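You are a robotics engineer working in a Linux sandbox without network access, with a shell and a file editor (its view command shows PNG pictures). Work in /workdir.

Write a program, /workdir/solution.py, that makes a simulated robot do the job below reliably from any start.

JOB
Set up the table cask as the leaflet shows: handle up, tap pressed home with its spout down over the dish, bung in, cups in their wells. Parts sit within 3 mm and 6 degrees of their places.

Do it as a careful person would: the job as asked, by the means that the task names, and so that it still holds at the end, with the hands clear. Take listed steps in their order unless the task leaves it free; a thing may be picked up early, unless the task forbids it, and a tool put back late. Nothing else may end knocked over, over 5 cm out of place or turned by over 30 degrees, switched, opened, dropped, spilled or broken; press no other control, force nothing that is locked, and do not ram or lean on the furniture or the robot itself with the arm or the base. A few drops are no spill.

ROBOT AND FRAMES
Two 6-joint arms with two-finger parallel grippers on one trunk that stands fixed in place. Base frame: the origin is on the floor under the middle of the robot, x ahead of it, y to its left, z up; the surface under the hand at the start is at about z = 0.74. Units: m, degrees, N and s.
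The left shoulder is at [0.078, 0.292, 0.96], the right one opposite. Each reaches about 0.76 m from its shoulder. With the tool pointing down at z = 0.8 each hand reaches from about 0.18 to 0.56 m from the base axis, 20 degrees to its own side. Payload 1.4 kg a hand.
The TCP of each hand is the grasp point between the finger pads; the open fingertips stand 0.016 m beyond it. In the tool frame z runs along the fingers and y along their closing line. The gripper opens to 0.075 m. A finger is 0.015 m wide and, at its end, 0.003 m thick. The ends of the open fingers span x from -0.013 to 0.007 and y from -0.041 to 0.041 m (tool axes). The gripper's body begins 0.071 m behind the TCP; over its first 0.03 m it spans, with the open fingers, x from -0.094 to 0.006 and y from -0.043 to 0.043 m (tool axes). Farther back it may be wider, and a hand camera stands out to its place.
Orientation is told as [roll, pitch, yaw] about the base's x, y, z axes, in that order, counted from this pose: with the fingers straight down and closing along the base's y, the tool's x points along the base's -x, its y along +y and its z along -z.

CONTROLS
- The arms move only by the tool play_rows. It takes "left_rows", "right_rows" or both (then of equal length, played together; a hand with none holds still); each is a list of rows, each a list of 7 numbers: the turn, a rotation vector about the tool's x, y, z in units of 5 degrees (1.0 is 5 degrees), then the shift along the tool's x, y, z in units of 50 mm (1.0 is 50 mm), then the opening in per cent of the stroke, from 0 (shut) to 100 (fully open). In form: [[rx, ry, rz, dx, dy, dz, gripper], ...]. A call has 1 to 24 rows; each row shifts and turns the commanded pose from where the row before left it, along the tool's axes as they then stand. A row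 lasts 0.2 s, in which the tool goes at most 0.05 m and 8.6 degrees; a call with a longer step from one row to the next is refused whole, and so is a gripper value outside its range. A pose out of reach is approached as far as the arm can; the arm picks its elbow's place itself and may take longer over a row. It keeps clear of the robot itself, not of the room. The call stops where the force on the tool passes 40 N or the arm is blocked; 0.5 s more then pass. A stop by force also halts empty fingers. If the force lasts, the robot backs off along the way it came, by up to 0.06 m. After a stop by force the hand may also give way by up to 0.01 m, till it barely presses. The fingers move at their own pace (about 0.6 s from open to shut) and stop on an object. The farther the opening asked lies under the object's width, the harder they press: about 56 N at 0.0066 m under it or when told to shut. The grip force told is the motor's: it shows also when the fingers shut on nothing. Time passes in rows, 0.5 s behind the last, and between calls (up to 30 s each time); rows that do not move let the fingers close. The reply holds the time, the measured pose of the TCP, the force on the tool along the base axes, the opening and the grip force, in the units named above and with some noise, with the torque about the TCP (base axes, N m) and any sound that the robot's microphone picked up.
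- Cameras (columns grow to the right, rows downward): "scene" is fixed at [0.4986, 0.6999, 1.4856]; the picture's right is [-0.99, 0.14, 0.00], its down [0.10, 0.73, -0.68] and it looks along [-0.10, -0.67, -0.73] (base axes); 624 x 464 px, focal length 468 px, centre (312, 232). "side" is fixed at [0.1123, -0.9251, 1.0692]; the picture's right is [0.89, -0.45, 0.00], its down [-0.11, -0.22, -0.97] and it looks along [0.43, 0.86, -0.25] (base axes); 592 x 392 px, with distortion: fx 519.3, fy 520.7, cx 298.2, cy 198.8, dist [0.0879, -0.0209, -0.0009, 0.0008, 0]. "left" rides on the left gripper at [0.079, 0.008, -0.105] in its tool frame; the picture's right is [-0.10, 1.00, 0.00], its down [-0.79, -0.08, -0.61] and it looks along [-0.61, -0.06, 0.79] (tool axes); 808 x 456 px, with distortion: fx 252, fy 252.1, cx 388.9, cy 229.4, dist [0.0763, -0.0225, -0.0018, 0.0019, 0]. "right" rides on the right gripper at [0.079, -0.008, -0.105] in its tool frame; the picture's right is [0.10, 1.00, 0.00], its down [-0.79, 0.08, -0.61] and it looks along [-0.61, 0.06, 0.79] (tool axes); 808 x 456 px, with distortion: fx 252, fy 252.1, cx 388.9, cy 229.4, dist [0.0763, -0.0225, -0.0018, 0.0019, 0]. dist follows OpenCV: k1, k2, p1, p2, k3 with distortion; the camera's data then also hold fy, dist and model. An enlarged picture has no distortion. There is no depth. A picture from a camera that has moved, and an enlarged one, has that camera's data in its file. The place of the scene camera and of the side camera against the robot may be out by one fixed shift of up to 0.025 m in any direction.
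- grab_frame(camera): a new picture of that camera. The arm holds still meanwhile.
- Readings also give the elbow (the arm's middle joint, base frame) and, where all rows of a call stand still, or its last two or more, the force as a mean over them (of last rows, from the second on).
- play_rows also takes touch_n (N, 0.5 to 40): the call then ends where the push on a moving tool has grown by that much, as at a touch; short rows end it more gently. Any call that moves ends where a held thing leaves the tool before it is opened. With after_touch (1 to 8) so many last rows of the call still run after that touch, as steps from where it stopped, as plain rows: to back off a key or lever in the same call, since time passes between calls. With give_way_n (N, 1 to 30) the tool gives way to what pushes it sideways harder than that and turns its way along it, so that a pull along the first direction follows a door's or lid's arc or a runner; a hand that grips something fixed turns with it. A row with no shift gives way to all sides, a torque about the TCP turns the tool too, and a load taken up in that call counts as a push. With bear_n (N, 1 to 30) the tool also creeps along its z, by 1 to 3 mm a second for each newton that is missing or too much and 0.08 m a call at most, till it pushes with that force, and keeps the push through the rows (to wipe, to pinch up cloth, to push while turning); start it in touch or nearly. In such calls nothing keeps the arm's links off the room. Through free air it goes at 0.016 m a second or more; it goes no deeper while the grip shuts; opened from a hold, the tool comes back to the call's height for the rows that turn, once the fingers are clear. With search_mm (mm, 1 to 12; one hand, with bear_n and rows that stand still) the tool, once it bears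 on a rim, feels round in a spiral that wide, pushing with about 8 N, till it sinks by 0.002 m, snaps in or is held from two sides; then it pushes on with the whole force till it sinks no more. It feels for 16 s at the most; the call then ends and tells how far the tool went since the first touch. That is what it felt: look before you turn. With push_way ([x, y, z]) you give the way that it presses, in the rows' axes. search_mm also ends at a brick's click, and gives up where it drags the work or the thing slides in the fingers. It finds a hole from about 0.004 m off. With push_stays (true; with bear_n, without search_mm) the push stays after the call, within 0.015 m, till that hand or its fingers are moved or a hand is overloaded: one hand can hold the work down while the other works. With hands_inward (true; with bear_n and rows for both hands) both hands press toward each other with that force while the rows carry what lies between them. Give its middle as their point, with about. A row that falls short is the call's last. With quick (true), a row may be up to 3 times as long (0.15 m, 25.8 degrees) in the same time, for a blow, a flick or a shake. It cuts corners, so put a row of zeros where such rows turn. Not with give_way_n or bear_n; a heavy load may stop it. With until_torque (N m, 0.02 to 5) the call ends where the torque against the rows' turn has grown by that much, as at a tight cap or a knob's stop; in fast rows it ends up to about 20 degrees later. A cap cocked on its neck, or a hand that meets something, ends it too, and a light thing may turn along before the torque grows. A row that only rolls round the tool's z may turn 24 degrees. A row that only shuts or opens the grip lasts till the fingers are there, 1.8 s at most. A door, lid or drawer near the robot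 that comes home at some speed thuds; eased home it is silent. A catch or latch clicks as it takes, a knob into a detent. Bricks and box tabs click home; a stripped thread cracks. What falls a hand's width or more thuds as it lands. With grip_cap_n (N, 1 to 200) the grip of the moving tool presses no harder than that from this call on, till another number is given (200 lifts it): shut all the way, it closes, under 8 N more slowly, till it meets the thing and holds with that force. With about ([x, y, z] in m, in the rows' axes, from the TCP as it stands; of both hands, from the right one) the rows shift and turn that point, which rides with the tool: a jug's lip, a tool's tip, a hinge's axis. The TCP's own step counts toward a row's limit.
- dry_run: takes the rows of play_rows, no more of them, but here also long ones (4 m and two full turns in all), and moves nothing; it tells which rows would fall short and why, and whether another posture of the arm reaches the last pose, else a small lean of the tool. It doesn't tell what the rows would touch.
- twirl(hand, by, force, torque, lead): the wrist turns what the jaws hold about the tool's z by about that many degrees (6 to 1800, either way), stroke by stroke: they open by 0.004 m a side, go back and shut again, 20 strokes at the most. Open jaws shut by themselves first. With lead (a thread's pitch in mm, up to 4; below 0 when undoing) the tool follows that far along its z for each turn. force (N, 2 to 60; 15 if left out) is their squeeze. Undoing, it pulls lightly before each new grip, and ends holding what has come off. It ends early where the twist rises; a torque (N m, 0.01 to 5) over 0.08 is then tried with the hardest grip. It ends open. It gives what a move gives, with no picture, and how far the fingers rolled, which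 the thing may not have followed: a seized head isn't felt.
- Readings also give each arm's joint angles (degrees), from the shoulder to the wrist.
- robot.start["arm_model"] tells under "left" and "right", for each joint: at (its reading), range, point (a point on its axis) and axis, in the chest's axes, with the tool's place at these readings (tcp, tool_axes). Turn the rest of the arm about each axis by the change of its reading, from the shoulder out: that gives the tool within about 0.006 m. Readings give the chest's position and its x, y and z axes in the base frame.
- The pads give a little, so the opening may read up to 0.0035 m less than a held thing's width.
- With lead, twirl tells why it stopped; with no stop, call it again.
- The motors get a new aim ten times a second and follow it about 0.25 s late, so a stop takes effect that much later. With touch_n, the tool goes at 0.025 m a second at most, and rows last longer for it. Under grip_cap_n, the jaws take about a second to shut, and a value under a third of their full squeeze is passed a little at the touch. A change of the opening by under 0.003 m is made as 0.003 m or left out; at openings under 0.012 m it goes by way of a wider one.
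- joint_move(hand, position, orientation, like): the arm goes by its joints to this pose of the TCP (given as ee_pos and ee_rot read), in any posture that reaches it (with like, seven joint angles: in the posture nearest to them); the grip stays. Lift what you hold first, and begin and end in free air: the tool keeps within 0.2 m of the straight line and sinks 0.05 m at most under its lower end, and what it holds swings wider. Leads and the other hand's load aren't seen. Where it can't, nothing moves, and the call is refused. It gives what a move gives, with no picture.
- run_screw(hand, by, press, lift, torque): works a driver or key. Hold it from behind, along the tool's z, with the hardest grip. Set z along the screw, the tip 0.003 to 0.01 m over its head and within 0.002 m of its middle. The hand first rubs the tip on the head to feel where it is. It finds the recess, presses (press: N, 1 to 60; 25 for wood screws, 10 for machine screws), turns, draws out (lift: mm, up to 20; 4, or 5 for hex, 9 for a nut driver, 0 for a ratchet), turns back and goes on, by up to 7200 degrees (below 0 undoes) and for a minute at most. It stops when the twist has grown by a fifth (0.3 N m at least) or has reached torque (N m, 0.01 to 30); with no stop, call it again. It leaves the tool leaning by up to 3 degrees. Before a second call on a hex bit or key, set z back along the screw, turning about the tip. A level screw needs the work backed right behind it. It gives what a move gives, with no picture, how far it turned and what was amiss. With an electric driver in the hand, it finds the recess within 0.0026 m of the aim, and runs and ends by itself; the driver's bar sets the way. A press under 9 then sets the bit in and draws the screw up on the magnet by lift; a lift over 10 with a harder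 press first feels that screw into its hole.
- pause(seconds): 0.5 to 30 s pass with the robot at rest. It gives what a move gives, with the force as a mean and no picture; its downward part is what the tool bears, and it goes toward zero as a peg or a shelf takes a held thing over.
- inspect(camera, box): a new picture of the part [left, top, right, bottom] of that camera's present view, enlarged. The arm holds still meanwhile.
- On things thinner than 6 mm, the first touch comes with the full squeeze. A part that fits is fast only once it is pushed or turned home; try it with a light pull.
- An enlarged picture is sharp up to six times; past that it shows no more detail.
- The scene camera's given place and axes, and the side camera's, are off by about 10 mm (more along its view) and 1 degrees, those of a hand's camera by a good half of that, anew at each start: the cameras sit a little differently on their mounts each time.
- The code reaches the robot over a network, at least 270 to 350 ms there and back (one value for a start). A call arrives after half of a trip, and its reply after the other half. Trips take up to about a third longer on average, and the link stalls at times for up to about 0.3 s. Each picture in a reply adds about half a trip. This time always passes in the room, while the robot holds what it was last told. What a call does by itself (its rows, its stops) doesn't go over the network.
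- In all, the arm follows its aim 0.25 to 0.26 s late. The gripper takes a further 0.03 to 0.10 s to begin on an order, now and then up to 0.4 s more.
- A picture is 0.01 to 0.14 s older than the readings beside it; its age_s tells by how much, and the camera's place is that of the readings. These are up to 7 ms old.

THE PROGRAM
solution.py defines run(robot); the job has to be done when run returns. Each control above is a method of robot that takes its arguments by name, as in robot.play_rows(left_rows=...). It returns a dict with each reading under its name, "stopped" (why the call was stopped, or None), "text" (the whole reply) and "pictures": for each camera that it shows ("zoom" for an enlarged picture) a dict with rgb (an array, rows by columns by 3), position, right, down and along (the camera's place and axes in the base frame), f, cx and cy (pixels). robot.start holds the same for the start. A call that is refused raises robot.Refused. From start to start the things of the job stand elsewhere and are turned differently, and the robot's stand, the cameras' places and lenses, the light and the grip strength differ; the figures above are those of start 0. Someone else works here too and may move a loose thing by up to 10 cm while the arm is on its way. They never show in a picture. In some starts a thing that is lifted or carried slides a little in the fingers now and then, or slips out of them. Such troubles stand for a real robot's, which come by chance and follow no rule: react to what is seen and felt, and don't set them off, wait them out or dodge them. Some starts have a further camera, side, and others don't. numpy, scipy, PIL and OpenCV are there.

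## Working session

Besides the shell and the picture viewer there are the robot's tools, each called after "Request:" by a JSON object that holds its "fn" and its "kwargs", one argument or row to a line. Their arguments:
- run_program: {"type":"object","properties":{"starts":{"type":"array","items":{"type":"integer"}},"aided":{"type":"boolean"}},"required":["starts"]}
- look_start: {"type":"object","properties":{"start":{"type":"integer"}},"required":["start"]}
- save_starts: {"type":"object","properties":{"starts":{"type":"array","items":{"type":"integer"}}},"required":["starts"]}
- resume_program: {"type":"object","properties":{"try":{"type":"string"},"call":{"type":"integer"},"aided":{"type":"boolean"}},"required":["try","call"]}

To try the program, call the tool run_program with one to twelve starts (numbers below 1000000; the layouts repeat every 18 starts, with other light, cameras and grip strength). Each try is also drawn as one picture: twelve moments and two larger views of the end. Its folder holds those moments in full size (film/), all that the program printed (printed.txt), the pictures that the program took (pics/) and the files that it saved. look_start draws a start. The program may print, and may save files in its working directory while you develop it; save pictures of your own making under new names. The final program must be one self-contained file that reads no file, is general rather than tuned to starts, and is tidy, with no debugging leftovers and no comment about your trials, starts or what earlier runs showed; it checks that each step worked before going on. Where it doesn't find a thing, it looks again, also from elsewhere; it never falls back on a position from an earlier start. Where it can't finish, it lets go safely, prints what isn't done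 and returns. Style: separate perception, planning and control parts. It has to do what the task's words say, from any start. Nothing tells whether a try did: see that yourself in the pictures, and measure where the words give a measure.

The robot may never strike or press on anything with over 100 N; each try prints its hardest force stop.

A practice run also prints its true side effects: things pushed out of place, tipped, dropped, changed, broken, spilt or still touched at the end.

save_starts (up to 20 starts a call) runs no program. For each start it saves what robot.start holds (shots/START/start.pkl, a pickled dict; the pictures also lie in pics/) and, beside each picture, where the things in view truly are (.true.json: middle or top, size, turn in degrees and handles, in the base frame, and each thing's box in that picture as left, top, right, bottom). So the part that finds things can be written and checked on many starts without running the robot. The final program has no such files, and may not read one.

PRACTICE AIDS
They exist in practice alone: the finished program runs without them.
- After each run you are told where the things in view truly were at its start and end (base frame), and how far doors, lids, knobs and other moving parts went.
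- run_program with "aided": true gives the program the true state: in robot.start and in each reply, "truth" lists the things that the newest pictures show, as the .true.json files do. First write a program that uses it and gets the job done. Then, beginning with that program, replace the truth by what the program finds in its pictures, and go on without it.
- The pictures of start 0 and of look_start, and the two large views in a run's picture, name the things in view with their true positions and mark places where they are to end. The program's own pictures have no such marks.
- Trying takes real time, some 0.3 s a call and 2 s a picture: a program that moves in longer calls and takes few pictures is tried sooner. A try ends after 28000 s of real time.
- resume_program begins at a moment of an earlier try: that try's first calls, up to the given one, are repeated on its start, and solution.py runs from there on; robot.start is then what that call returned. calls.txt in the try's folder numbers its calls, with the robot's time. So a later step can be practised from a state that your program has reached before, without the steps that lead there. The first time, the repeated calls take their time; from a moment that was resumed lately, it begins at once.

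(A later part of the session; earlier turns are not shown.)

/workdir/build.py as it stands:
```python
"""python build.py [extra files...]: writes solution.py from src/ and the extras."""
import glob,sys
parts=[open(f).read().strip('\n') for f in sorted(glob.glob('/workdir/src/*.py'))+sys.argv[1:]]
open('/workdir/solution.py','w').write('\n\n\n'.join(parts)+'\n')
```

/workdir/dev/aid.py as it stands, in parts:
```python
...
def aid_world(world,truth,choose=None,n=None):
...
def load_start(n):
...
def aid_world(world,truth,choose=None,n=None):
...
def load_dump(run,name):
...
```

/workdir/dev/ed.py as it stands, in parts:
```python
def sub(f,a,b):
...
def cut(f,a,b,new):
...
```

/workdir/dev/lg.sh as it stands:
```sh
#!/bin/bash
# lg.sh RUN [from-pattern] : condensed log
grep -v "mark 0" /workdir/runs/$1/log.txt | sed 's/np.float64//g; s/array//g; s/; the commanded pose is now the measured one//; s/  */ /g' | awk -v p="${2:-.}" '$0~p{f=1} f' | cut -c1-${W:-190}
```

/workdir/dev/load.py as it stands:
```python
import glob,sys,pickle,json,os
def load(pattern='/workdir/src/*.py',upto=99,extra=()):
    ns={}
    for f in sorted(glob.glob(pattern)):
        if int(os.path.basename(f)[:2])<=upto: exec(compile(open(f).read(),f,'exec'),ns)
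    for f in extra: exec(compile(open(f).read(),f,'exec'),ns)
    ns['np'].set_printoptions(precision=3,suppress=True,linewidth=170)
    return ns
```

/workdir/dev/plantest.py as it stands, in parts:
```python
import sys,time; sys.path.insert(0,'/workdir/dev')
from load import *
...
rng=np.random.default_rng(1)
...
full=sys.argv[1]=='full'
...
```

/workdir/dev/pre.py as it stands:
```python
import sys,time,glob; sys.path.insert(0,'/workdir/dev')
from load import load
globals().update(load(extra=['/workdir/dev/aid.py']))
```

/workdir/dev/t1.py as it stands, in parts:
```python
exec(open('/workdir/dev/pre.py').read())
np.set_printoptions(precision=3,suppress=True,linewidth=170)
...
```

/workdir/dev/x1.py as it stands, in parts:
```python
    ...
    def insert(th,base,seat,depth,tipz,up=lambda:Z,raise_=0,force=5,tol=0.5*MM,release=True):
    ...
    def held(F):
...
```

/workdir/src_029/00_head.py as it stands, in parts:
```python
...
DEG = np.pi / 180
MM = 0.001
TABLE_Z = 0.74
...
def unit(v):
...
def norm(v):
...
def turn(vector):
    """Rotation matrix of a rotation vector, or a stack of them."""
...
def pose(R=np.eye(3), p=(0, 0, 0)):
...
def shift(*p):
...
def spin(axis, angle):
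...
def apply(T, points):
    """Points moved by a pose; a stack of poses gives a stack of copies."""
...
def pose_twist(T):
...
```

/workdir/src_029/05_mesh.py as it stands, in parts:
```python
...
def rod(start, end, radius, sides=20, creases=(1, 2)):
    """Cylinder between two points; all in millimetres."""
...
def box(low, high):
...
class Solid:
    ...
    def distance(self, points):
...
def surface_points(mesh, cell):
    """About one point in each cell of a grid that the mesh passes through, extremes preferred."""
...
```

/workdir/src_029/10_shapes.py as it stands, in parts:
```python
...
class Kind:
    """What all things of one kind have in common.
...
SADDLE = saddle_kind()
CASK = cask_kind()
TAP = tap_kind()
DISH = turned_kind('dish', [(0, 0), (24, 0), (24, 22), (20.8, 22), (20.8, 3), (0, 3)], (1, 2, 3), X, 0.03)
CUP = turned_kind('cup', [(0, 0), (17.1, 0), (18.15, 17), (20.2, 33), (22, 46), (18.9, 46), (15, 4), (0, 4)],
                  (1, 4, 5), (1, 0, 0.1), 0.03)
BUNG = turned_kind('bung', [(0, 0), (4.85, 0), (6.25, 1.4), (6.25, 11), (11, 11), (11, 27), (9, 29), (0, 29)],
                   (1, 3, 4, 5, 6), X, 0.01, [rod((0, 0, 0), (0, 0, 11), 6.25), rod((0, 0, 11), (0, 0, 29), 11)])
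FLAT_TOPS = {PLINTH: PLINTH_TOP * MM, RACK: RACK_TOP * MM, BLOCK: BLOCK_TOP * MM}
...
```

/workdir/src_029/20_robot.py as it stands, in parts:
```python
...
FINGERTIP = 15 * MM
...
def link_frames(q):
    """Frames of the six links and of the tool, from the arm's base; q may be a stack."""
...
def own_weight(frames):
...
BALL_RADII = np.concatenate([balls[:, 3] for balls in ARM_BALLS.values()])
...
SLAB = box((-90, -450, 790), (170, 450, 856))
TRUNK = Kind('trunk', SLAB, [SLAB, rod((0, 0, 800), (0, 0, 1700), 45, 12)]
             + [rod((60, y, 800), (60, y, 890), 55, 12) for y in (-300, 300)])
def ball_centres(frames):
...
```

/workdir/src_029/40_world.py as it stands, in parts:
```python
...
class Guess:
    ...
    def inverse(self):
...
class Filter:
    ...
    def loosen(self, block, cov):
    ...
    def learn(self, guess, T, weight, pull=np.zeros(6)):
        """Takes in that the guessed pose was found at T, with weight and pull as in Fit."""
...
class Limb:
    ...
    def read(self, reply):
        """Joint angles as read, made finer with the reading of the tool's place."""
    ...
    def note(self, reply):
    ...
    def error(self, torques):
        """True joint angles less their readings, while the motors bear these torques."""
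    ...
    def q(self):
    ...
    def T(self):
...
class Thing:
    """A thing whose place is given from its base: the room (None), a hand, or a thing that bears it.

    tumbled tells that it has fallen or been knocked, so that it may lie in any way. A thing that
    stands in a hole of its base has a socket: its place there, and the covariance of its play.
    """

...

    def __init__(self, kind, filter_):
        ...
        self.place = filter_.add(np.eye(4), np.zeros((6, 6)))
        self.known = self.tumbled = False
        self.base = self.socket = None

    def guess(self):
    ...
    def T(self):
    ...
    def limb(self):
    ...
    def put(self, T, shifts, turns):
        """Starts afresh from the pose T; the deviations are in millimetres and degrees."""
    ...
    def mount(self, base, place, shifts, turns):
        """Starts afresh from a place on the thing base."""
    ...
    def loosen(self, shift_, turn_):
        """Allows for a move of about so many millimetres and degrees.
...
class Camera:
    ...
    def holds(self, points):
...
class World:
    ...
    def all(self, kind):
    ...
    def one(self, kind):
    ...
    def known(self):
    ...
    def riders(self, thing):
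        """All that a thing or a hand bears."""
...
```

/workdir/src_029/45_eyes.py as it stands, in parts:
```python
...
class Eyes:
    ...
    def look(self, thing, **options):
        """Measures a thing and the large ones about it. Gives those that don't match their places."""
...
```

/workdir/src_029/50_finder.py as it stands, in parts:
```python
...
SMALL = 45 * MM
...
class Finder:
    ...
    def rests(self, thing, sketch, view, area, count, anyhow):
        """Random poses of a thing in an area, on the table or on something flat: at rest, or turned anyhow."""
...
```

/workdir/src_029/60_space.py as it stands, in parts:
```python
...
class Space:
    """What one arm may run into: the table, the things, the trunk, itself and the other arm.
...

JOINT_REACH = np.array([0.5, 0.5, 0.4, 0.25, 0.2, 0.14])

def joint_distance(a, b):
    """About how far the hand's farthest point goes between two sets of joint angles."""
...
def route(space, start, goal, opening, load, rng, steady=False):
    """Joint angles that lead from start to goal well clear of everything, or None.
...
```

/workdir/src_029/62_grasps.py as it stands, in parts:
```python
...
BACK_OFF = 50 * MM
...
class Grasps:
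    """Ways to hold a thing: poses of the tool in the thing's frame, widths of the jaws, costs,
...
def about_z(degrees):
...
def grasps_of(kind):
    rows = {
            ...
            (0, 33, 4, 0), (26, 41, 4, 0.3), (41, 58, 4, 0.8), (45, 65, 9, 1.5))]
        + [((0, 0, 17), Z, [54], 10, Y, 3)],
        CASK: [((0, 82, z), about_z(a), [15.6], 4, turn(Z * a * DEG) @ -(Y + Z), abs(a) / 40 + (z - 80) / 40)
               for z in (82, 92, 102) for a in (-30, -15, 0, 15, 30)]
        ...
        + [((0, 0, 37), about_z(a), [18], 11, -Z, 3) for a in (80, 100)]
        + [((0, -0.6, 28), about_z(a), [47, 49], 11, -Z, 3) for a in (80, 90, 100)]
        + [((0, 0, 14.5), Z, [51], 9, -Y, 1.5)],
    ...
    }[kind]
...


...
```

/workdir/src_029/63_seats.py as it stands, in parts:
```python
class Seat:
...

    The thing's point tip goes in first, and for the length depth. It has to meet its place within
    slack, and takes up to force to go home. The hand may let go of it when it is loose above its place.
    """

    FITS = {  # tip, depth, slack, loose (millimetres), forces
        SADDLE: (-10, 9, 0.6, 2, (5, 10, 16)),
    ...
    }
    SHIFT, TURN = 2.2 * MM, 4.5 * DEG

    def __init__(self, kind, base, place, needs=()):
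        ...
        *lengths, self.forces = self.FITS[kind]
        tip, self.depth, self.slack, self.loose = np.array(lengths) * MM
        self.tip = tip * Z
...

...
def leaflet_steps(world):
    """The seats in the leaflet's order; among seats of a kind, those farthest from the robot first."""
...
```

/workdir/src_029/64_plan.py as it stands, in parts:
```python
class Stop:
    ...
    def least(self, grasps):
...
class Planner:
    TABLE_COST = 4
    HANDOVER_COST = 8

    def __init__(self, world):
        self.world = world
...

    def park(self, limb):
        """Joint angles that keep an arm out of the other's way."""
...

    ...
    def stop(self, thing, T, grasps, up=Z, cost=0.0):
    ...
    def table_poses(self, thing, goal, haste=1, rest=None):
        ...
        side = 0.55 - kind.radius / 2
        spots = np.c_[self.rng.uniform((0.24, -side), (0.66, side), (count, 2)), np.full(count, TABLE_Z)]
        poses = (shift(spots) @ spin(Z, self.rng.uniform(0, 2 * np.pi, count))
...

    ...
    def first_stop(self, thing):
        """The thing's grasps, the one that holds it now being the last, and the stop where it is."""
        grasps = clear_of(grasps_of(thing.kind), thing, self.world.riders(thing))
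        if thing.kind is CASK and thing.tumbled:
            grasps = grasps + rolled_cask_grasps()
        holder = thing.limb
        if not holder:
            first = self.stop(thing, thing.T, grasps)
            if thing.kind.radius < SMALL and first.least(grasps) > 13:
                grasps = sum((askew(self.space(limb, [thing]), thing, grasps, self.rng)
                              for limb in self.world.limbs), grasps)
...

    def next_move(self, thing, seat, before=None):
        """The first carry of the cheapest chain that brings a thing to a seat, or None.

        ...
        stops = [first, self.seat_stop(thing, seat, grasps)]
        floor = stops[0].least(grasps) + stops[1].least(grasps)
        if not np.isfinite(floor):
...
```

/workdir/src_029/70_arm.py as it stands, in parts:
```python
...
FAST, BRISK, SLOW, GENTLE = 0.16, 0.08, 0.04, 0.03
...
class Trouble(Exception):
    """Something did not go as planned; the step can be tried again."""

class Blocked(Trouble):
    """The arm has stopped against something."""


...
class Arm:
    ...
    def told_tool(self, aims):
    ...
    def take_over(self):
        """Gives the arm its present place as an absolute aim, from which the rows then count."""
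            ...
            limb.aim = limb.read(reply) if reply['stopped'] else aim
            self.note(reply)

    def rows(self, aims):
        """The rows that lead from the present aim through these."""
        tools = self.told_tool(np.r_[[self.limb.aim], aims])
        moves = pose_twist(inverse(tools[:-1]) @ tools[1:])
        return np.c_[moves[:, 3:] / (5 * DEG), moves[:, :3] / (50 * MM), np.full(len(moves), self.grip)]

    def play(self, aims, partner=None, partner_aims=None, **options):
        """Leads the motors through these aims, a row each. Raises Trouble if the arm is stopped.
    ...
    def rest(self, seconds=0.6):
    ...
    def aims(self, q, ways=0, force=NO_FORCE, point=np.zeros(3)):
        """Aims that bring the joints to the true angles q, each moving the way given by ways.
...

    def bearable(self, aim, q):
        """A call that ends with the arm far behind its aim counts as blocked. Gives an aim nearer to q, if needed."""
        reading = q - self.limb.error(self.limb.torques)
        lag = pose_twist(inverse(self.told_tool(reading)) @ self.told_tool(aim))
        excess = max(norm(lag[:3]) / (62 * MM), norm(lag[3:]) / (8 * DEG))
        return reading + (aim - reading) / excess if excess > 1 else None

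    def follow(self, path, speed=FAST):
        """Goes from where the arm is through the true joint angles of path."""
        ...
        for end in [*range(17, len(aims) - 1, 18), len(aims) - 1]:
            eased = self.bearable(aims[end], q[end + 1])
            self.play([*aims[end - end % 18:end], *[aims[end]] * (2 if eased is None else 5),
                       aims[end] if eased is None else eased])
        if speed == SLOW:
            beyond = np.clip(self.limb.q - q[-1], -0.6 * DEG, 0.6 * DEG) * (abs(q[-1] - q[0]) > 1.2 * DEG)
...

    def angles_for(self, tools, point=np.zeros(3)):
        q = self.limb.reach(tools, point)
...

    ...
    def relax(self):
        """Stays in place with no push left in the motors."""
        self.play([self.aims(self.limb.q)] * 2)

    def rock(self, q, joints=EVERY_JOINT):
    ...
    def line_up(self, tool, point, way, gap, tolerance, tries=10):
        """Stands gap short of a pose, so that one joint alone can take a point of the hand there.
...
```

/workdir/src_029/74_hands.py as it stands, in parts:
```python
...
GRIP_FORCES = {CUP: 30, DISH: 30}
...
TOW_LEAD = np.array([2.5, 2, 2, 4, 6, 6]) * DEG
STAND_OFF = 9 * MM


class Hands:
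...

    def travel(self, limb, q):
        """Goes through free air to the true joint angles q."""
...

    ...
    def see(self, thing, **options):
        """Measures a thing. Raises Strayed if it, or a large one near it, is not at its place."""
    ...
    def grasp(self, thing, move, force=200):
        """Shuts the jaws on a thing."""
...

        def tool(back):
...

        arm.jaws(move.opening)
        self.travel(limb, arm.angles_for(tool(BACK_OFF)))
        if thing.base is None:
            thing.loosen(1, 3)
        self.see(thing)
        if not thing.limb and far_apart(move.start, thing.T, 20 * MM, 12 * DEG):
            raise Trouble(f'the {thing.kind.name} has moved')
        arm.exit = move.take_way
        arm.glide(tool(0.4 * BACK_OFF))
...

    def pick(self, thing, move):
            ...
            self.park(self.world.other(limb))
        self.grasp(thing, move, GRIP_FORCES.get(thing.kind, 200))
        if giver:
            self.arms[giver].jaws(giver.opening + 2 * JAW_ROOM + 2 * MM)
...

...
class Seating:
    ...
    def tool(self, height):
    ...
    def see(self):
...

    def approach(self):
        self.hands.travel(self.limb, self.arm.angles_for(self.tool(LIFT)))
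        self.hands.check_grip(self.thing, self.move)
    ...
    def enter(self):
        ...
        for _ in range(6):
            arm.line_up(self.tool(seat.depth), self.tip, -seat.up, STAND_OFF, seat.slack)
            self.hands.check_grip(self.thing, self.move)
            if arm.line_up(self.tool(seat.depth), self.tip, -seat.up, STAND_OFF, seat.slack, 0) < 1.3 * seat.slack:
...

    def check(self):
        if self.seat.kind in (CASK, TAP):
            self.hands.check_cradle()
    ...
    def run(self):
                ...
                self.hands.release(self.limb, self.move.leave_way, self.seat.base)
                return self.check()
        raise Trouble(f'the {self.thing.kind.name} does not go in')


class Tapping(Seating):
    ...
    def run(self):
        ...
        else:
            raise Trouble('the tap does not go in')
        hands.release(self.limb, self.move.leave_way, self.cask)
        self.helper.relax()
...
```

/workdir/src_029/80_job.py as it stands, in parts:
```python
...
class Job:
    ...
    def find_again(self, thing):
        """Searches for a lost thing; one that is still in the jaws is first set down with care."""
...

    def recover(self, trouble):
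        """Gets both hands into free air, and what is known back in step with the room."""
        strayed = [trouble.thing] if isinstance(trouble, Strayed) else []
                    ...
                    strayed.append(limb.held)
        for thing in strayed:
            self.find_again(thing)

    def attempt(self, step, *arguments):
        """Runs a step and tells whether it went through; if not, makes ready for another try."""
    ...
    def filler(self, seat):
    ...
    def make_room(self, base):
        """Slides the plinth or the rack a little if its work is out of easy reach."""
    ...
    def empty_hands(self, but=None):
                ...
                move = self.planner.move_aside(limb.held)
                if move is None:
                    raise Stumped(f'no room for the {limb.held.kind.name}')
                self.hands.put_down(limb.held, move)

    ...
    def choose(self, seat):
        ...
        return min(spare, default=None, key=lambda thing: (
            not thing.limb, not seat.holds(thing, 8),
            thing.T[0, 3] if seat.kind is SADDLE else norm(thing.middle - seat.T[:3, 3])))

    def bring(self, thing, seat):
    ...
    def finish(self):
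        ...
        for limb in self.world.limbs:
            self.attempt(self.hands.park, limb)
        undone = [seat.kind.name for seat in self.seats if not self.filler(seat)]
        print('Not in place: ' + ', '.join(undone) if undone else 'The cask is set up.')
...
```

```bash
cd /workdir && W=150 dev/lg.sh 029_start25 'FILL tap' | grep -v -e TRUTH -e identify -e pushed -e line_up | awk '/FILL bung/{exit} {print}' | head -60; W=150 dev/lg.sh 029_start27 'FILL tap' | grep -v -e TRUTH -e identify -e pushed -e line_up | awk '/FILL bung/{exit} {print}' | head -40; grep -m3 " lag " runs/029_start31/log.txt | cut -c1-80
```

```text
 384 854 FILL tap [0.467 0.135 0.844]
 384 854 plan ('left', '', (20.6), 49, ([ 9., 1., 34.]), ([-0.8, -0.1, -0.6])) 4s
 397 900 missed? opening 0.0 [ 1.2 -3.6 -1.3 0.6 0.2 0.1]
 397 900 TROUBLE the tap is not where it was @ ['bring', 'pick', 'grasp']
 416 905 FILL tap [0.467 0.135 0.844]
 416 905 plan ('left', 'T', (30.1), 4, ([18., 22., 28.]), ([-1. , -0.3, -0. ])) 18s
 431 973 picked 4.2 [ 0.3 0.2 -0.3 -0. 1.3 0.2]
 431 973 plan ('left', 'T', (27.2), 6, ([19., 23., 28.]), ([-1. , -0.3, -0. ])) 4s
 443 996 put down tap table [-0.4 2.3 0.5 -0.1 0.3 0.6]
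 443 996 plan ('left', '', (21.2), 49, ([ 9., 1., 34.]), ([-0.8, -0.1, -0.6])) 2s
 456 1021 picked 47.3 [ 0.9 -0.2 0.6 2.4 0. 2.5]
 456 1021 plan ('left', 'T', (29.5), 49, ([ 9., 1., 33.]), ([-0.8, -0.1, -0.6])) 24s
 460 1043 track tap main 0.89 ['scene', 'left'] [-5.2 -0.8 -1.2 -0.6 -1.3 6.5]
 460 1043 TROUBLE the tap has slid in the fingers @ ['bring', 'put_down', 'check_grip']
 463 1046 FILL tap [0.468 0.136 0.844]
 463 1046 plan ('left', 'T', (27.9), 48, ([14., -0., 34.]), ([-0.8, 0. , -0.6])) 29s
 473 1079 put down tap table [-0.1 1.7 -0.6 0.3 0.5 1.2]
 473 1079 plan ('left', '', (20.5), 49, ([ 9., 1., 34.]), ([-0.8, -0.1, -0.6])) 3s
 485 1099 picked 47.6 [ 0. -0.8 0.4 -0.4 -0.4 1.8]
 485 1099 plan ('left', '', (11.6), 50, ([ 8., 2., 34.]), ([-0.8, -0.1, -0.6])) 2s
 506 1145 track tap main 0.91 ['scene', 'left'] [-3. -0.8 -0.6 -1.6 -2.7 8.4]
 506 1145 TROUBLE the tap has slid in the fingers @ ['run', 'approach', 'check_grip']
 512 1156 FILL tap [0.47 0.137 0.845]
 512 1156 plan ('left', 'T', (24.1), 48, ([13., -0., 34.]), ([-0.8, -0. , -0.5])) 9s
 526 1196 put down tap table [ 0.3 -1.1 -2.9 0.1 0.4 1.3]
 526 1196 plan ('left', '', (16.3), 49, ([ 9., 1., 34.]), ([-0.8, -0.1, -0.6])) 2s
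 538 1216 track tap main 0.93 ['scene', 'left'] [ 1.2 2.8 -3. 3. -0.1 5.8]
 538 1216 picked 46.3 [ 2. 0.9 -1.9 3.6 1. 5.2]
 538 1216 plan ('left', 'T', (23.7), 48, ([12., 1., 34.]), ([-0.8, -0.1, -0.6])) 11s
 548 1242 put down tap table [-0.1 -0.3 -0.4 -1. 0.4 1.4]
 548 1242 plan ('left', '', (16.3), 49, ([ 9., 1., 34.]), ([-0.8, -0.1, -0.6])) 2s
 560 1262 track tap main 0.86 ['scene', 'left'] [ 1.1 3.2 -2.5 2.9 -0.6 4. ]
 560 1262 picked 46.3 [ 2. 0.5 -1.9 2.2 0.3 4.4]
 560 1262 plan ('left', 'T', (23.4), 48, ([12., 1., 34.]), ([-0.8, -0.1, -0.6])) 21s
 570 1292 put down tap table [-0.1 0.1 -1.8 -0.1 0.6 1.1]
 570 1292 plan ('left', '', (16.4), 49, ([ 9., 1., 34.]), ([-0.8, -0.1, -0.6])) 2s
 582 1312 track tap main 0.93 ['scene', 'left'] [ 1.1 4.5 -3. 2.5 -0.6 7.3]
 582 1312 picked 46.0 [ 1.9 1.4 -2.6 5.4 0.7 6.4]
 582 1312 plan ('left', 'T', (24.2), 48, ([12., 0., 34.]), ([-0.8, -0. , -0.6])) 11s
 592 1340 put down tap table [0.1 0.2 0.4 0.3 0.6 1.3]
 592 1340 plan ('left', '', (16.2), 49, ([ 9., 1., 34.]), ([-0.8, -0.1, -0.6])) 4s
 604 1360 track tap main 0.9 ['scene', 'left'] [ 1.1 3. -3.3 2.2 -0.3 5.1]
 604 1360 picked 46.3 [ 2.1 0.8 -1.7 3.3 1. 4.5]
 604 1360 plan ('left', 'T', (23.8), 48, ([11., 1., 34.]), ([-0.8, -0.1, -0.6])) 12s
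 618 1394 put down tap table [-0.1 1.5 -1.1 0.3 0.6 -0.2]
 618 1394 plan ('left', '', (16.4), 49, ([ 9., 1., 34.]), ([-0.8, -0.1, -0.6])) 3s
 632 1416 picked 46.8 [ 1.6 0.1 -0.6 1.5 0.4 4. ]
 632 1416 => 199.8 mm 154.6 deg [ 245.1 -58.9 200.7 -97.4 -116.3 29.9]
 632 1416 off tap [ 245.1 -58.9 200.7 -97.4 -116.3 29.9]
 632 1416 FILL tap [0.469 0.137 0.845]
 632 1416 plan ('left', 'T', (23.6), 49, ([10., 1., 33.]), ([-0.8, -0.1, -0.6])) 13s
 643 1447 put down tap table [0.1 1.4 1. 0.2 0.6 1.1]
 643 1447 plan ('left', '', (16.1), 49, ([ 9., 1., 34.]), ([-0.8, -0.1, -0.6])) 4s
 655 1466 picked 47.6 [ 0.7 -0.9 0.8 -1.2 -0.5 1.6]
 655 1466 plan ('left', '', (9.0), 50, ([ 8., 2., 33.]), ([-0.8, -0.2, -0.6])) 3s
 689 1555 helper right most 57 [ 0.5 0.5 -0.7] pusher 43
 708 1602 SOUND heard: snap
 710 1602 tap True at 25 N drift 2
 719 1616 track cask main 0.96 ['scene', 'side', 'left', 'right'] [-4.7 -0.3 0.3 -0.7 2.1 -0.1]
 728 1616 => 0.2 mm 3.2 deg [ 0.2 -0.1 0.1 0.2 -0. 3.1]
 319 708 FILL tap [0.451 0.061 0.844]
 319 708 plan ('right', '', (27.7), 48, ([10., 1., 31.]), ([-0.9, -0.2, -0.3])) 9s
 334 755 picked 46.9 [-4.2 0.5 -0.7 0.3 -0.5 0.1]
 334 755 plan ('right', '', (21.3), 49, ([12., 2., 28.]), ([-0.9, -0.2, -0.3])) 3s
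 391 922 track tap main 0.88 ['scene', 'side', 'left', 'right'] [ 2.2 0.7 0.2 1.5 -5.8 1.1]
 391 922 TROUBLE the tap has slid in the fingers @ ['run', 'enter', 'check_grip']
 401 938 FILL tap [0.451 0.062 0.844]
 401 938 plan ('left', '', (27.3), 18, ([-0., 5., 42.]), ([-0. , -0.6, -0.8])) 9s
 414 975 missed? opening 22.5 [ 0.6 -0.6 0.9 -0.2 0. 0. ]
 414 975 TROUBLE the tap is not where it was @ ['bring', 'pick', 'grasp']
 421 981 find_in_hand True [ 0.2 0. -0.1 -0. 0.3 0.6]
 421 981 FILL tap [0.451 0.062 0.844]
 421 981 plan ('right', 'A', (22.5), 48, ([12., 1., 24.]), ([-1. , -0.1, -0.1])) 9s
 429 1011 put down tap air [ 0.1 0.2 4.8 0.1 0.5 -0.4]
 429 1011 plan ('left', '', (14.4), 18, ([-0., -2., 42.]), ([-0. , -0.3, -1. ])) 2s
 452 1069 picked 16.6 [-1.5 0.2 -1.1 -0.2 -0.3 -0.1]
 452 1069 plan ('left', '', (12.5), 19, ([-0., -0., 43.]), ([-0. , -0.3, -1. ])) 2s
 488 1161 helper right most 17 [ 0. 1. -0.2] pusher 55
 521 1226 SOUND heard: snap
 524 1226 tap True at 31 N drift 8
 541 1240 => 0.2 mm 1.0 deg [0.1 0.1 0.2 0.1 0.1 1. ]
 541 1240 FILL saddle [0.573 0.061 0.764]
 547 1260 track saddle main 0.95 ['scene', 'side', 'left'] [ 0.3 0.6 0.6 -6.3 0.1 0.4]
 547 1260 plan ('left', '', (3.4), 16, ([ 0., 81., 87.]), ([-0. , -0.5, -0.9])) 1s
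 567 1308 picked 15.4 [ 0.3 0.2 0.4 -0. -0. -0.3]
 567 1308 plan ('left', '', (1.6), 17, ([-0., 80., 87.]), ([-0. , -0.5, -0.9])) 1s
 601 1364 => 0.4 mm 0.5 deg [-0.1 0.3 -0.1 -0.1 0.2 -0.5]
 263    621     lag left [-0.6 -2.6 -0.9  3.9  0.7 -0.7] path [[76, -15, 100, 80
 266    627     lag left [-0.6 -2.6 -0.9  3.9  0.5 -0.5] path [[-57, 32, 85, 73,
 269    632     lag left [-0.6 -2.6 -1.   3.9  0.4 -0.5] path [[-57, 32, 85, 72,
```

```bash
cd /workdir && sed -n 300,330p src/40_world.py && cat dev/ed.py && grep -n "SMALL" src/*.py | head
```

```text
    def set_on(self, base):
        guess = self.guess()
        self.filter.assign(self.place, guess if base is None else base.guess().inverse() @ guess)
        if self.limb:
            self.limb.held = None
        self.base, self.socket = base, None
        if self.limb:
            self.limb.held = self


class Camera:
    def __init__(self, name, data, filter_, limb=None, limb_told=np.eye(4)):
        self.name, self.limb = name, limb
        self.size = np.array(data['rgb'].shape[1::-1])
        self.f, self.centre = data['f'], np.array([data['cx'], data['cy']])
        self.bend = data.get('dist', (0, 0))[:2]
        told = inverse(limb_told) @ Picture(data).told
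        self.mount = filter_.add(told, spread(5, 0.5) if limb else spread((16, 16, 20), 0.8))

    def guess(self):
        return self.mount.guess() if self.limb is None else self.limb.guess() @ self.mount.guess()

    @property
    def T(self):
        return self.mount.value if self.limb is None else self.limb.T @ self.mount.value

    def pixels(self, points):
        """Where points in the camera's frame are in its whole picture."""
        xy = points[..., :2] / np.maximum(points[..., 2:], 0.01)
        r2 = np.minimum(np.sum(xy ** 2, -1, keepdims=True), 3)
        return xy * (1 + self.bend[0] * r2 + self.bend[1] * r2 ** 2) * self.f + self.centre
def sub(f,a,b):
    f='/workdir/'+f; s=open(f).read(); assert s.count(a)==1,(f,s.count(a),a); open(f,'w').write(s.replace(a,b))
def cut(f,a,b,new):
    "replace from the start of a up to the start of b (or the end of the file)"
    f='/workdir/'+f; s=open(f).read(); assert s.count(a)==1,(f,s.count(a),a); i=s.index(a); j=s.index(b,i) if b else len(s); open(f,'w').write(s[:i]+new+s[j:])
src/50_finder.py:10:SMALL = 45 * MM
src/50_finder.py:231:                plain = thing.kind.radius > 2 * SMALL or (
src/50_finder.py:253:            small = thing.kind.radius < SMALL
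src/50_finder.py:263:                          if small and other.kind.radius < SMALL and not other.known and not other.base}
src/64_plan.py:200:            if thing.kind.radius < SMALL and first.least(grasps) > 13:
src/64_plan.py:287:        small = [thing for thing in self.world.known() if thing.kind.radius < SMALL and not thing.base]
```

```bash
cd /workdir && grep -H "line_up" runs/02[79]*/log.txt | sed 's#runs/##; s#/log.txt##; s/  */ /g' | awk '{for(i=1;i<=NF;i++) if($i=="rocks" && $(i+1)>2.2) print}' | grep -v 029_start24 | head -20
cat > /tmp/e.py <<'E'
import sys; sys.path.insert(0,'/workdir/dev')
from ed import *
A='src/70_arm.py'; H='src/74_hands.py'; J='src/80_job.py'; P='src/64_plan.py'; G='src/62_grasps.py'; W='src/40_world.py'; S='src/63_seats.py'
sub(A,'''class Blocked(Trouble):
    """The arm has stopped against something."""
''','''class Bumped(Trouble):
    """The arm has met something."""


class Blocked(Bumped):
    """The arm was stopped for lagging far behind its aim."""
''')
sub(A,'''            self.note(reply)
            if reply['stopped']:
                for arm in arms:
                    arm.take_over()
                raise (Blocked if 'blocked' in reply['stopped'] else Trouble)(reply['stopped'])
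''','''            self.note(reply)
            reason = reply['stopped']
            if reason:
                for arm in arms:
                    arm.take_over()
                raise (Trouble if 'left the tool' in reason else Blocked if 'blocked' in reason else Bumped)(reason)
''')
cut(A,'    def bearable(','    def follow(','''    def bearable(self, aim, q):
        """A call that ends with the arm far behind its aim counts as blocked. Gives an aim near enough to q."""
        reading = q - self.limb.error(self.limb.torques)
        lag = pose_twist(inverse(self.told_tool(reading)) @ self.told_tool(aim))
        excess = max(norm(lag[:3]) / (40 * MM), norm(lag[3:]) / (5.8 * DEG))
        return reading + (aim - reading) / excess if excess > 1 else aim

''')
sub(A,'''            eased = self.bearable(aims[end], q[end + 1])
            self.play([*aims[end - end % 18:end], *[aims[end]] * (2 if eased is None else 5),
                       aims[end] if eased is None else eased])
''','''            last = aims[end]
            eased = self.bearable(last, q[end + 1])
            self.play([*aims[end - end % 18:end], *[last] * (2 if eased is last else 5), eased])
''')
sub(A,'''    def angles_for(''','''    def go(self, path):
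        """Follows a close-set path through free air. If it meets something, it goes back a little."""
        def reached():
            return joint_distance(path, self.limb.q).argmin()

        def there():
            return abs(self.limb.q - path[-1]).max() < 3 * DEG

        try:
            for _ in range(2):
                self.follow(path[min(reached() + 1, len(path) - 1):])
                if not there():
                    self.rest(1.5)
                if there():
                    return
                self.take_over()
            raise Bumped('the arm does not follow')
        except Bumped:
            self.follow(path[reached()::-1][1:9], BRISK)
            raise

    def angles_for(''')
sub(A,"        self.play([self.aims(self.limb.q)] * 2)\n","        self.play([self.bearable(self.aims(self.limb.q), self.limb.q)] * 2)\n")

cut(H,'    def travel(','    def park(','''    def way(self, limb, q):
        """A close-set path through free air to the true joint angles q."""
        load = [apply(inverse(limb.T) @ thing.T, thing.kind.points) for thing in self.world.riders(limb)]
        nodes = route(Space(self.world, limb), limb.q, q, limb.opening, np.concatenate(load) if load else None,
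                      self.planner.rng, steady=limb.held is self.world.one(CASK))
        if nodes is None:
            raise Trouble('no way there')
        return np.concatenate([nodes[:1]] + [np.linspace(a, b, 2 + int(joint_distance(a, b) / (15 * MM)))[1:]
                                             for a, b in zip(nodes, nodes[1:])])

    def travel(self, limb, q):
        self.arms[limb].go(self.way(limb, q))

    def draw_near(self, limb, q, thing):
        """Travels to q by a loose thing, with a look before the hand comes low and near enough to knock it."""
        path = self.way(limb, q)
        near = within_reach(limb, path, thing, ASTRAY)
        self.arms[limb].go(path[:max(near.argmax(), 1)] if near.any() else path)
        if near.any():
            self.see(thing)
            self.travel(limb, q)

''')
sub(H,'''        self.travel(limb, arm.angles_for(tool(BACK_OFF)))
        if thing.base is None:
            thing.loosen(1, 3)
''','''        if thing.base is None:
            self.draw_near(limb, arm.angles_for(tool(BACK_OFF)), thing)
            thing.loosen(1, 3)
        else:
            self.travel(limb, arm.angles_for(tool(BACK_OFF)))
''')
sub(H,"STAND_OFF = 9 * MM\n","STAND_OFF = 9 * MM\nASTRAY = 0.1\n")
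sub(H,'''        self.grasp(thing, move, GRIP_FORCES.get(thing.kind, 200))
''','''        thing.widths_tried.append(move.width)
        self.grasp(thing, move, GRIP_FORCES.get(thing.kind, 200))
''')
sub(H,'''            arm.line_up(self.tool(seat.depth), self.tip, -seat.up, STAND_OFF, seat.slack)
            self.hands''','''            if arm.line_up(self.tool(seat.depth), self.tip, -seat.up, STAND_OFF, seat.slack) > 5 * MM:
                raise self.fumble('cannot be lined up')
            self.hands''')
sub(H,'''    def approach(self):
''','''    def fumble(self, reason):
        self.thing.fumbled = True
        return Trouble(f'the {self.thing.kind.name} {reason}')

    def approach(self):
''')
sub(H,'''    def check(self):
''','''    def feel_rim(self):
        """A thing that did not go in stands on the rim, which tells how far it is along the cameras' view."""
        seat, thing = self.seat, self.thing
        if seat.depth and 0.5 * MM < self.height - seat.rim < 3 * MM:
            thing.loosen(2, 1.5)
            guess = (seat.base.guess() @ seat.place).inverse() @ thing.guess()
            up = np.r_[guess.T[2, :3], 0, 0, 0] / (0.1 * MM)
            thing.filter.learn(guess, shift((seat.rim - self.height) * Z) @ guess.T, np.outer(up, up))
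            self.see()

    def check(self):
''')
sub(H,'''                return self.check()
        raise Trouble(f'the {self.thing.kind.name} does not go in')
''','''                return self.check()
            self.feel_rim()
        raise self.fumble('does not go in')
''')
sub(H,"            raise Trouble('the tap does not go in')\n","            raise self.fumble('does not go in')\n")
sub(S,'''    The thing's point tip goes in first, and for the length depth. It has to meet its place within
    slack, and takes up to force to go home. The hand may let go of it when it is loose above its place.
''','''    The thing's point tip goes in first. It meets the rim at the height rim, and is guided for the length
    depth. It has to meet its place within slack, and takes one of the forces to go home. The hand may
    let go of it when it is loose above its place.
''')
cut(S,'    FITS = {','    SHIFT, TURN','''    FITS = {  # tip, rim, depth, slack, loose (millimetres), forces
        SADDLE: (-10, 10, 9, 0.6, 2, (5, 10, 16)),
        DISH: (0, 11, 11, 0.8, 3, (2, 4)),
        CASK: (70, 0, 0, 0.9, 0, (3,)),
        TAP: (-11, 11, 10, 0.5, 0, (4, 8, 12, *range(16, 45, 3))),
        BUNG: (0, 11, 10, 0.6, 0, (5, 10)),
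        CUP: (0, 11, 11, 0.9, 3, (2, 4)),
    }
''')
sub(S,"tip, self.depth, self.slack","tip, self.rim, self.depth, self.slack")
sub(W,'''    tumbled tells that it has fallen or been knocked, so that it may lie in any way. A thing that
    stands in a hole of its base has a socket: its place there, and the covariance of its play.
''','''    tumbled tells that it has fallen or been knocked, so that it may lie in any way; fumbled, that it
    did not go in as it is held. A thing that stands in a hole of its base has a socket: its place
    there, and the covariance of its play.
''')
sub(W,'''        self.known = self.tumbled = False
        self.base = self.socket = None
''','''        self.known = self.tumbled = self.fumbled = False
        self.base = self.socket = None
        self.widths_tried = []
        self.dead_ends = 0
''')
sub(W,"        self.base, self.socket = base, None\n","        self.base, self.socket, self.fumbled = base, None, False\n")
sub('src/60_space.py','''JOINT_REACH = ''','''def within_reach(limb, q, thing, distance):
    """For a stack of joint angles, whether the hand could meet a thing shifted level by up to distance."""
    frames = limb.frames(q)
    centres = np.concatenate([ball_centres(frames), frames[:, 6:, :3, 3]], 1)
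    radii = np.r_[BALL_RADII, FINGERTIP] + 6 * MM
    low = centres[..., 2] - radii < apply(thing.T, thing.kind.points)[:, 2].max()
    return (low & (norm((centres - thing.middle)[..., :2]) - radii < thing.kind.radius + distance)).any(1)


JOINT_REACH = ''')
sub('src/20_robot.py',"TRUNK = Kind('trunk', SLAB, [SLAB, rod(","TRUNK = Kind('trunk', SLAB, [box((-90, -460, 780), (180, 460, 866)), rod(")
sub(G,'''        + [((0, 0, 17), Z, [54], 10, Y, 3)],
''','''        + [((0, 0, 17), Z, [54], depth, Y, cost) for depth, cost in ((10, 3), (13, 4.5))]
        + [((40.6, 0, 60), unit(np.array([9, 0, -5])), [20, 28], 10, Y, 9)],
''')
sub(G,"about_z(a), [47, 49], 11, -Z, 3)","about_z(a), [47, 49], 11, -Z, 9)")
sub(P,'''        holder = thing.limb
        if not holder:
            first = self.stop(thing, thing.T, grasps)
            if thing.kind.radius < SMALL and first.least(grasps) > 13:
''','''        tried = np.sum(abs(grasps.widths[:, None] - thing.widths_tried) < 3.5 * MM, 1)
        grasps = Grasps(grasps.tools, grasps.widths, grasps.costs + np.maximum(tried - 1, 0) * 1.5, grasps.holds)
        holder = thing.limb
        if not holder:
            first = self.stop(thing, thing.T, grasps)
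            if (thing.kind.radius < SMALL or thing.kind is SADDLE and not thing.base) and first.least(grasps) > 13:
''')
sub(P,'''        """The thing's grasps, the one that holds it now being the last, and the stop where it is."""
''','''        """The thing's grasps, the one that holds it now being the last, and the stop where it is.

        A sort of grasp that has been tried again and again grows dearer.
        """
''')
sub(P,'''        floor = stops[0]''','''        if thing.fumbled and thing.limb in stops[1].bring:
            stops[1].bring[thing.limb].costs[-1] += self.FUMBLE_COST
        floor = stops[0]''')
sub(P,"    HANDOVER_COST = 8\n","    HANDOVER_COST = 8\n    FUMBLE_COST = 25\n")
sub(P,"self.rng.uniform((0.24, -side), (0.66, side), (count, 2))","self.rng.uniform((0.22 + 0.7 * kind.radius, -side), (0.66, side), (count, 2))")
sub(J,'''        for thing in strayed:
            self.find_again(thing)
''','''        if isinstance(trouble, Bumped):
            strayed += [thing for thing in self.by_the_hands() if thing in self.eyes.look(thing)]
        for thing in strayed:
            self.find_again(thing)
''')
sub(J,'''    def recover(self, trouble):
''','''    def by_the_hands(self):
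        """The loose parts on the table that a hand may have met."""
        return [thing for thing in self.world.known() if thing.kind.mass and not thing.base
                and any(norm(thing.middle - limb.T[:3, 3]) < 0.25 + thing.kind.radius for limb in self.world.limbs)]

    def recover(self, trouble):
''')
sub(J,"            not thing.limb, not seat.holds(thing, 8),\n","            not thing.limb, not seat.holds(thing, 8), thing.dead_ends,\n")
sub(J,'''            if move is None:
                self.make_room(thing.base''','''            if move is None:
                thing.dead_ends += 1
                self.make_room(thing.base''')
sub(J,"            self.attempt(self.hands.park, limb)\n        undone","            self.attempt(self.hands.park, limb) or self.attempt(self.hands.park, limb)\n        undone")
E
python /tmp/e.py && python build.py dev/dbg.py && grep -n "SLAB\|TRUNK" src/*.py; cat dev/plantest.py
```

```text
027_start30: 811 1857 line_up J3 10 rocks 5.42 seen 1.96
027_start39: 580 1396 line_up J2 10 rocks 2.59 seen 2.58
027_start39: 856 2150 line_up J2 10 rocks 2.63 seen 2.71
027_start39: 869 2205 line_up J2 10 rocks 2.26 seen 2.36
027_start39: 882 2260 line_up J2 10 rocks 2.73 seen 2.63
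027_start39: 895 2314 line_up J2 10 rocks 2.78 seen 3.02
027_start39: 908 2369 line_up J2 10 rocks 3.59 seen 3.64
027_start39: 954 2486 line_up J2 10 rocks 3.25 seen 3.25
027_start39: 967 2541 line_up J2 10 rocks 2.89 seen 2.61
027_start39: 980 2595 line_up J2 10 rocks 3.46 seen 3.93
027_start39: 993 2650 line_up J2 10 rocks 3.10 seen 2.89
027_start39:1006 2704 line_up J2 10 rocks 2.54 seen 2.63
027_start39:1019 2759 line_up J2 10 rocks 2.43 seen 2.20
src/20_robot.py:114:SLAB = box((-90, -450, 790), (170, 450, 856))
src/20_robot.py:115:TRUNK = Kind('trunk', SLAB, [box((-90, -460, 780), (180, 460, 866)), rod((0, 0, 800), (0, 0, 1700), 45, 12)]
src/40_world.py:401:        triangles[TRUNK] = apply(C, TRUNK.mesh.triangles)
src/60_space.py:64:        self.gaps = [body_gap(finger_solids(*jaws), frames[6]), body_gap(TRUNK.solids, np.eye(4))]
import sys,time; sys.path.insert(0,'/workdir/dev')
from load import *
globals().update(load(upto=69,extra=['/workdir/dev/aid.py']))
rng=np.random.default_rng(1)
def setq(l,q): l.torques=own_weight(link_frames(q)); l.aim=l.reading=q-l.error(l.torques)
full=sys.argv[1]=='full'
for n in map(int,sys.argv[2:]):
    st,tr=load_start(n); w=World(st); aid_world(w,tr,lambda th,G,t:(th.kind is TAP and [pickle.load(open(f'/workdir/shots/{n}/tap.pkl','rb'))] or [None])[0] if th.kind is TAP and n not in (12,16) else G[rng.integers(len(G))],n); P=Planner(w); TW=Towing(w,P); seats=leaflet_steps(w)
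    for l in w.limbs: setq(l,P.park(l))
    out=f'== {n}'
    for base,mk in ((w.one(PLINTH),lambda:TW.plinth_tasks(seats,seats)),(w.one(RACK),TW.rack_tasks)):
        t=time.time(); tasks=mk(); a=[TW.strain(base,base.T,k) for k in tasks]; r=TW.plan(base,base.T,tasks)
        f=lambda a:' '.join(f'{x:.0f}' for x in a)
        out+=f' | {base.kind.name[:6]} [{f(a)}]'
        if r:
            h,m=r; T=m.goal@inverse(h.T)@base.T; d=T[:2,3]-base.T[:2,3]; out+=f' tow {(d/MM).round()} {yaw_of(inverse(base.T)@T)/DEG:.0f} {m.limb.name[0]} c{m.cost:.0f} w{m.width/MM:.0f} crowd {TW.crowding(base,T):.0f}'; base.put(T,1,1)
            out+=f' -> [{f([TW.strain(base,base.T,k) for k in tasks])}]'
        out+=f' {time.time()-t:.0f}s'
    print(out,flush=True)
    if not full: continue
    out='    '; used=set()
    for th in P.shut_in(seats):
        t=time.time(); m=P.move_aside(th); out+=f' FETCH {th.kind.name} '+('NONE' if m is None else f'{m.limb.name[0]}{m.cost:.0f} w{m.width/MM:.0f} {m.goal[:2,3].round(2)}')+f'({time.time()-t:.0f}s)'
        if m: th.put(m.goal,1,1)
    for seat in seats:
        t=time.time(); thing=min([x for x in w.all(seat.kind) if x not in used],key=lambda x:x.T[0,3] if seat.kind is SADDLE else norm(x.middle-seat.T[:3,3])); used.add(thing)
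        m=P.next_move(thing,seat); out+=f' {thing.kind.name[:3]}:'+('NONE' if m is None else f"{m.limb.name[0]}{''.join('A' if s.giver else 'T' for s in m.via)}{m.cost:.0f}")+f'({time.time()-t:.0f}s)'
        thing.mount(seat.base,seat.place,1,1)
    print(out,flush=True)
```

```bash
cd /workdir && export OMP_NUM_THREADS=1 && (python dev/plantest.py full $(seq 0 17) > /tmp/plan_all.txt 2>&1 &) ; cat > dev/falltest.py <<'E'
"""python dev/falltest.py: plans for fallen saddles"""
exec(open('/workdir/dev/pre.py').read())
def setq(l,q): l.torques=own_weight(link_frames(q)); l.aim=l.reading=q-l.error(l.torques)
def show(m): return 'NONE' if m is None else f"{m.limb.name[0]}{''.join('A' if s.giver else 'T' for s in m.via)} {m.cost:.0f} w{m.width/MM:.0f}"
if sys.argv[1]=='dump':
    w,d=load_dump('029_start30','w0099'); P=Planner(w); seats=leaflet_steps(w)
    for l in w.limbs: setq(l,P.park(l))
    a,b=w.all(SADDLE)
    for k in range(2):
        t=time.time(); g,f=P.first_stop(a); print(f.least(g),f'{time.time()-t:.0f}s'); m=P.next_move(a,seats[k]); print(show(m),f'{time.time()-t:.0f}s',flush=True)
        if m: print(m.grasp[:3].round(3))
        b.mount(seats[0].base,seats[0].place,1,1)
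    sys.exit()
rng=np.random.default_rng(int(sys.argv[1])); pts=surface_points(SADDLE.mesh,3*MM)
for n in map(int,sys.argv[2:]):
    st,tr=load_start(n); w=World(st); aid_world(w,tr,lambda th,G,t:G[0],n); P=Planner(w); seats=leaflet_steps(w)
    for l in w.limbs: setq(l,P.park(l))
    s=min(w.all(SADDLE),key=lambda t:t.T[0,3]); a,b=s.middle,seats[0].T[:3,3]; out=f'{n}:'
    others=[t for t in w.known() if t is not s]
    for k in range(5):
        while True:
            c=a+(b-a)*rng.uniform()+rng.normal(size=3)*0.04; c[0]=np.clip(c[0],0.28,0.62); yaw=rng.uniform(0,6.3)
            best=None
            for tilt in [np.zeros(3)]+[np.r_[np.cos(x),np.sin(x),0]*t*DEG for x in np.arange(12)*30*DEG for t in (6,12,18,24,32,42)]:
                R=pose(turn(tilt))@spin(Z,yaw)@SADDLE.rests[0]; R[:3,3]=0; p=apply(R,pts-SADDLE.middle)+[c[0],c[1],0]
                floor=np.full(len(p),TABLE_Z)
                for o in others:
                    q=apply(inverse(o.T),p); hi=o.kind.points.max(0); lo=o.kind.points.min(0); top=apply(o.T,o.kind.points)[:,2].max()
                    if o.kind in FLAT_TOPS: ins=(abs(q[:,:2])<hi[:2]).all(1)
                    else: ins=norm((p-o.middle)[:,:2])<0.8*o.kind.radius; top=2
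                    floor=np.where(ins,np.maximum(floor,top),floor)
                z=(floor-p[:,2]).max()
                if best is None or z<best[0]: best=z,shift(c[0],c[1],z)@R@shift(-SADDLE.middle),norm(tilt)
            if best[0]<0.8: break
        s.put(best[1],1,1); s.tumbled=True; t=time.time(); m=P.next_move(s,seats[0])
        out+=f' [z{(best[0]-TABLE_Z)/MM:.0f} t{best[2]/DEG:.0f} {show(m)} {time.time()-t:.0f}s]'
    print(out,flush=True)
E
timeout 560 python dev/falltest.py dump
```

```text
8.601265481339503 0s
l 13 w25 1s
[[ 0.433  0.874  0.22  -0.043]
 [ 0.454 -0.    -0.891  0.009]
 [-0.779  0.486 -0.397  0.064]]
8.287688609693356 0s
l 13 w25 1s
[[ 0.462  0.874  0.15  -0.042]
 [ 0.309 -0.    -0.951  0.01 ]
 [-0.831  0.486 -0.27   0.062]]
```

```bash
cd /workdir && cat > dev/x_two.py <<'E'
def experiment(j):
    j.seats=j.seats[:2]+j.seats[3:4]; j.seats[2].needs=[j.seats[2]]
    for _ in range(8):
        seat=next((s for s in j.seats[:2] if not j.filler(s)),None)
        if seat is None: break
        j.attempt(j.fill,seat)
E
python dev/resume.py 029_start30 w0099 dev/x_two.py
```

```text
resume 029_start30 call 99
```

Request:
{"fn": "resume_program", "kwargs": {
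  "try": "029_start30",
  "call": 99,
  "aided": true
}}

```text
start 30: the program ran to its end; ended at 1678 s after 672 calls; force stops 0; side effects: none; picture: runs/031_start30/film.png
truly, at the start (base frame, m): cask plinth middle [0.517, 0.091, 0.752], turned -97.0 degrees; cask saddle middle [0.551, 0.355, 0.789], turned -112.0 degrees; cask saddle middle [0.607, 0.333, 0.789], turned -112.0 degrees; table cask middle [0.459, -0.173, 0.816], turned 6.0 degrees; wooden bung middle [0.284, 0.245, 0.754], turned 22.0 degrees; drip dish middle [0.615, 0.504, 0.751], turned -64.0 degrees; tasting cup middle [0.345, -0.115, 0.763], turned -47.0 degrees; tasting cup middle [0.357, -0.241, 0.763], turned -95.0 degrees; tasting cup middle [0.628, -0.283, 0.763], turned 40.0 degrees; tasting cup middle [0.508, -0.32, 0.763], turned -77.0 degrees; brass tap middle [0.452, 0.467, 0.749], turned -112.0 degrees; tap block middle [0.45, 0.33, 0.75], turned -90.0 degrees; saddle rack middle [0.579, 0.344, 0.748], turned -112.0 degrees
truly, at the end (base frame, m): cask plinth middle [0.517, 0.091, 0.752], turned -97.0 degrees; cask saddle middle [0.556, 0.302, 0.746], turned -164.0 degrees; cask saddle middle [0.643, 0.445, 0.789], turned -88.0 degrees; table cask middle [0.459, -0.173, 0.816], turned 6.0 degrees; wooden bung middle [0.284, 0.245, 0.754], turned 22.0 degrees; drip dish middle [0.615, 0.532, 0.751], turned -85.0 degrees; tasting cup middle [0.345, -0.115, 0.763], turned -47.0 degrees; tasting cup middle [0.357, -0.241, 0.763], turned -95.0 degrees; tasting cup middle [0.628, -0.283, 0.763], turned 40.0 degrees; tasting cup middle [0.508, -0.32, 0.763], turned -77.0 degrees; brass tap middle [0.452, 0.467, 0.749], turned -112.0 degrees
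771 errors sad 102.0/14.4 sad 120.1/14.4 cas 283.8/127.9 troubles 8 t 1678 real 1709
```

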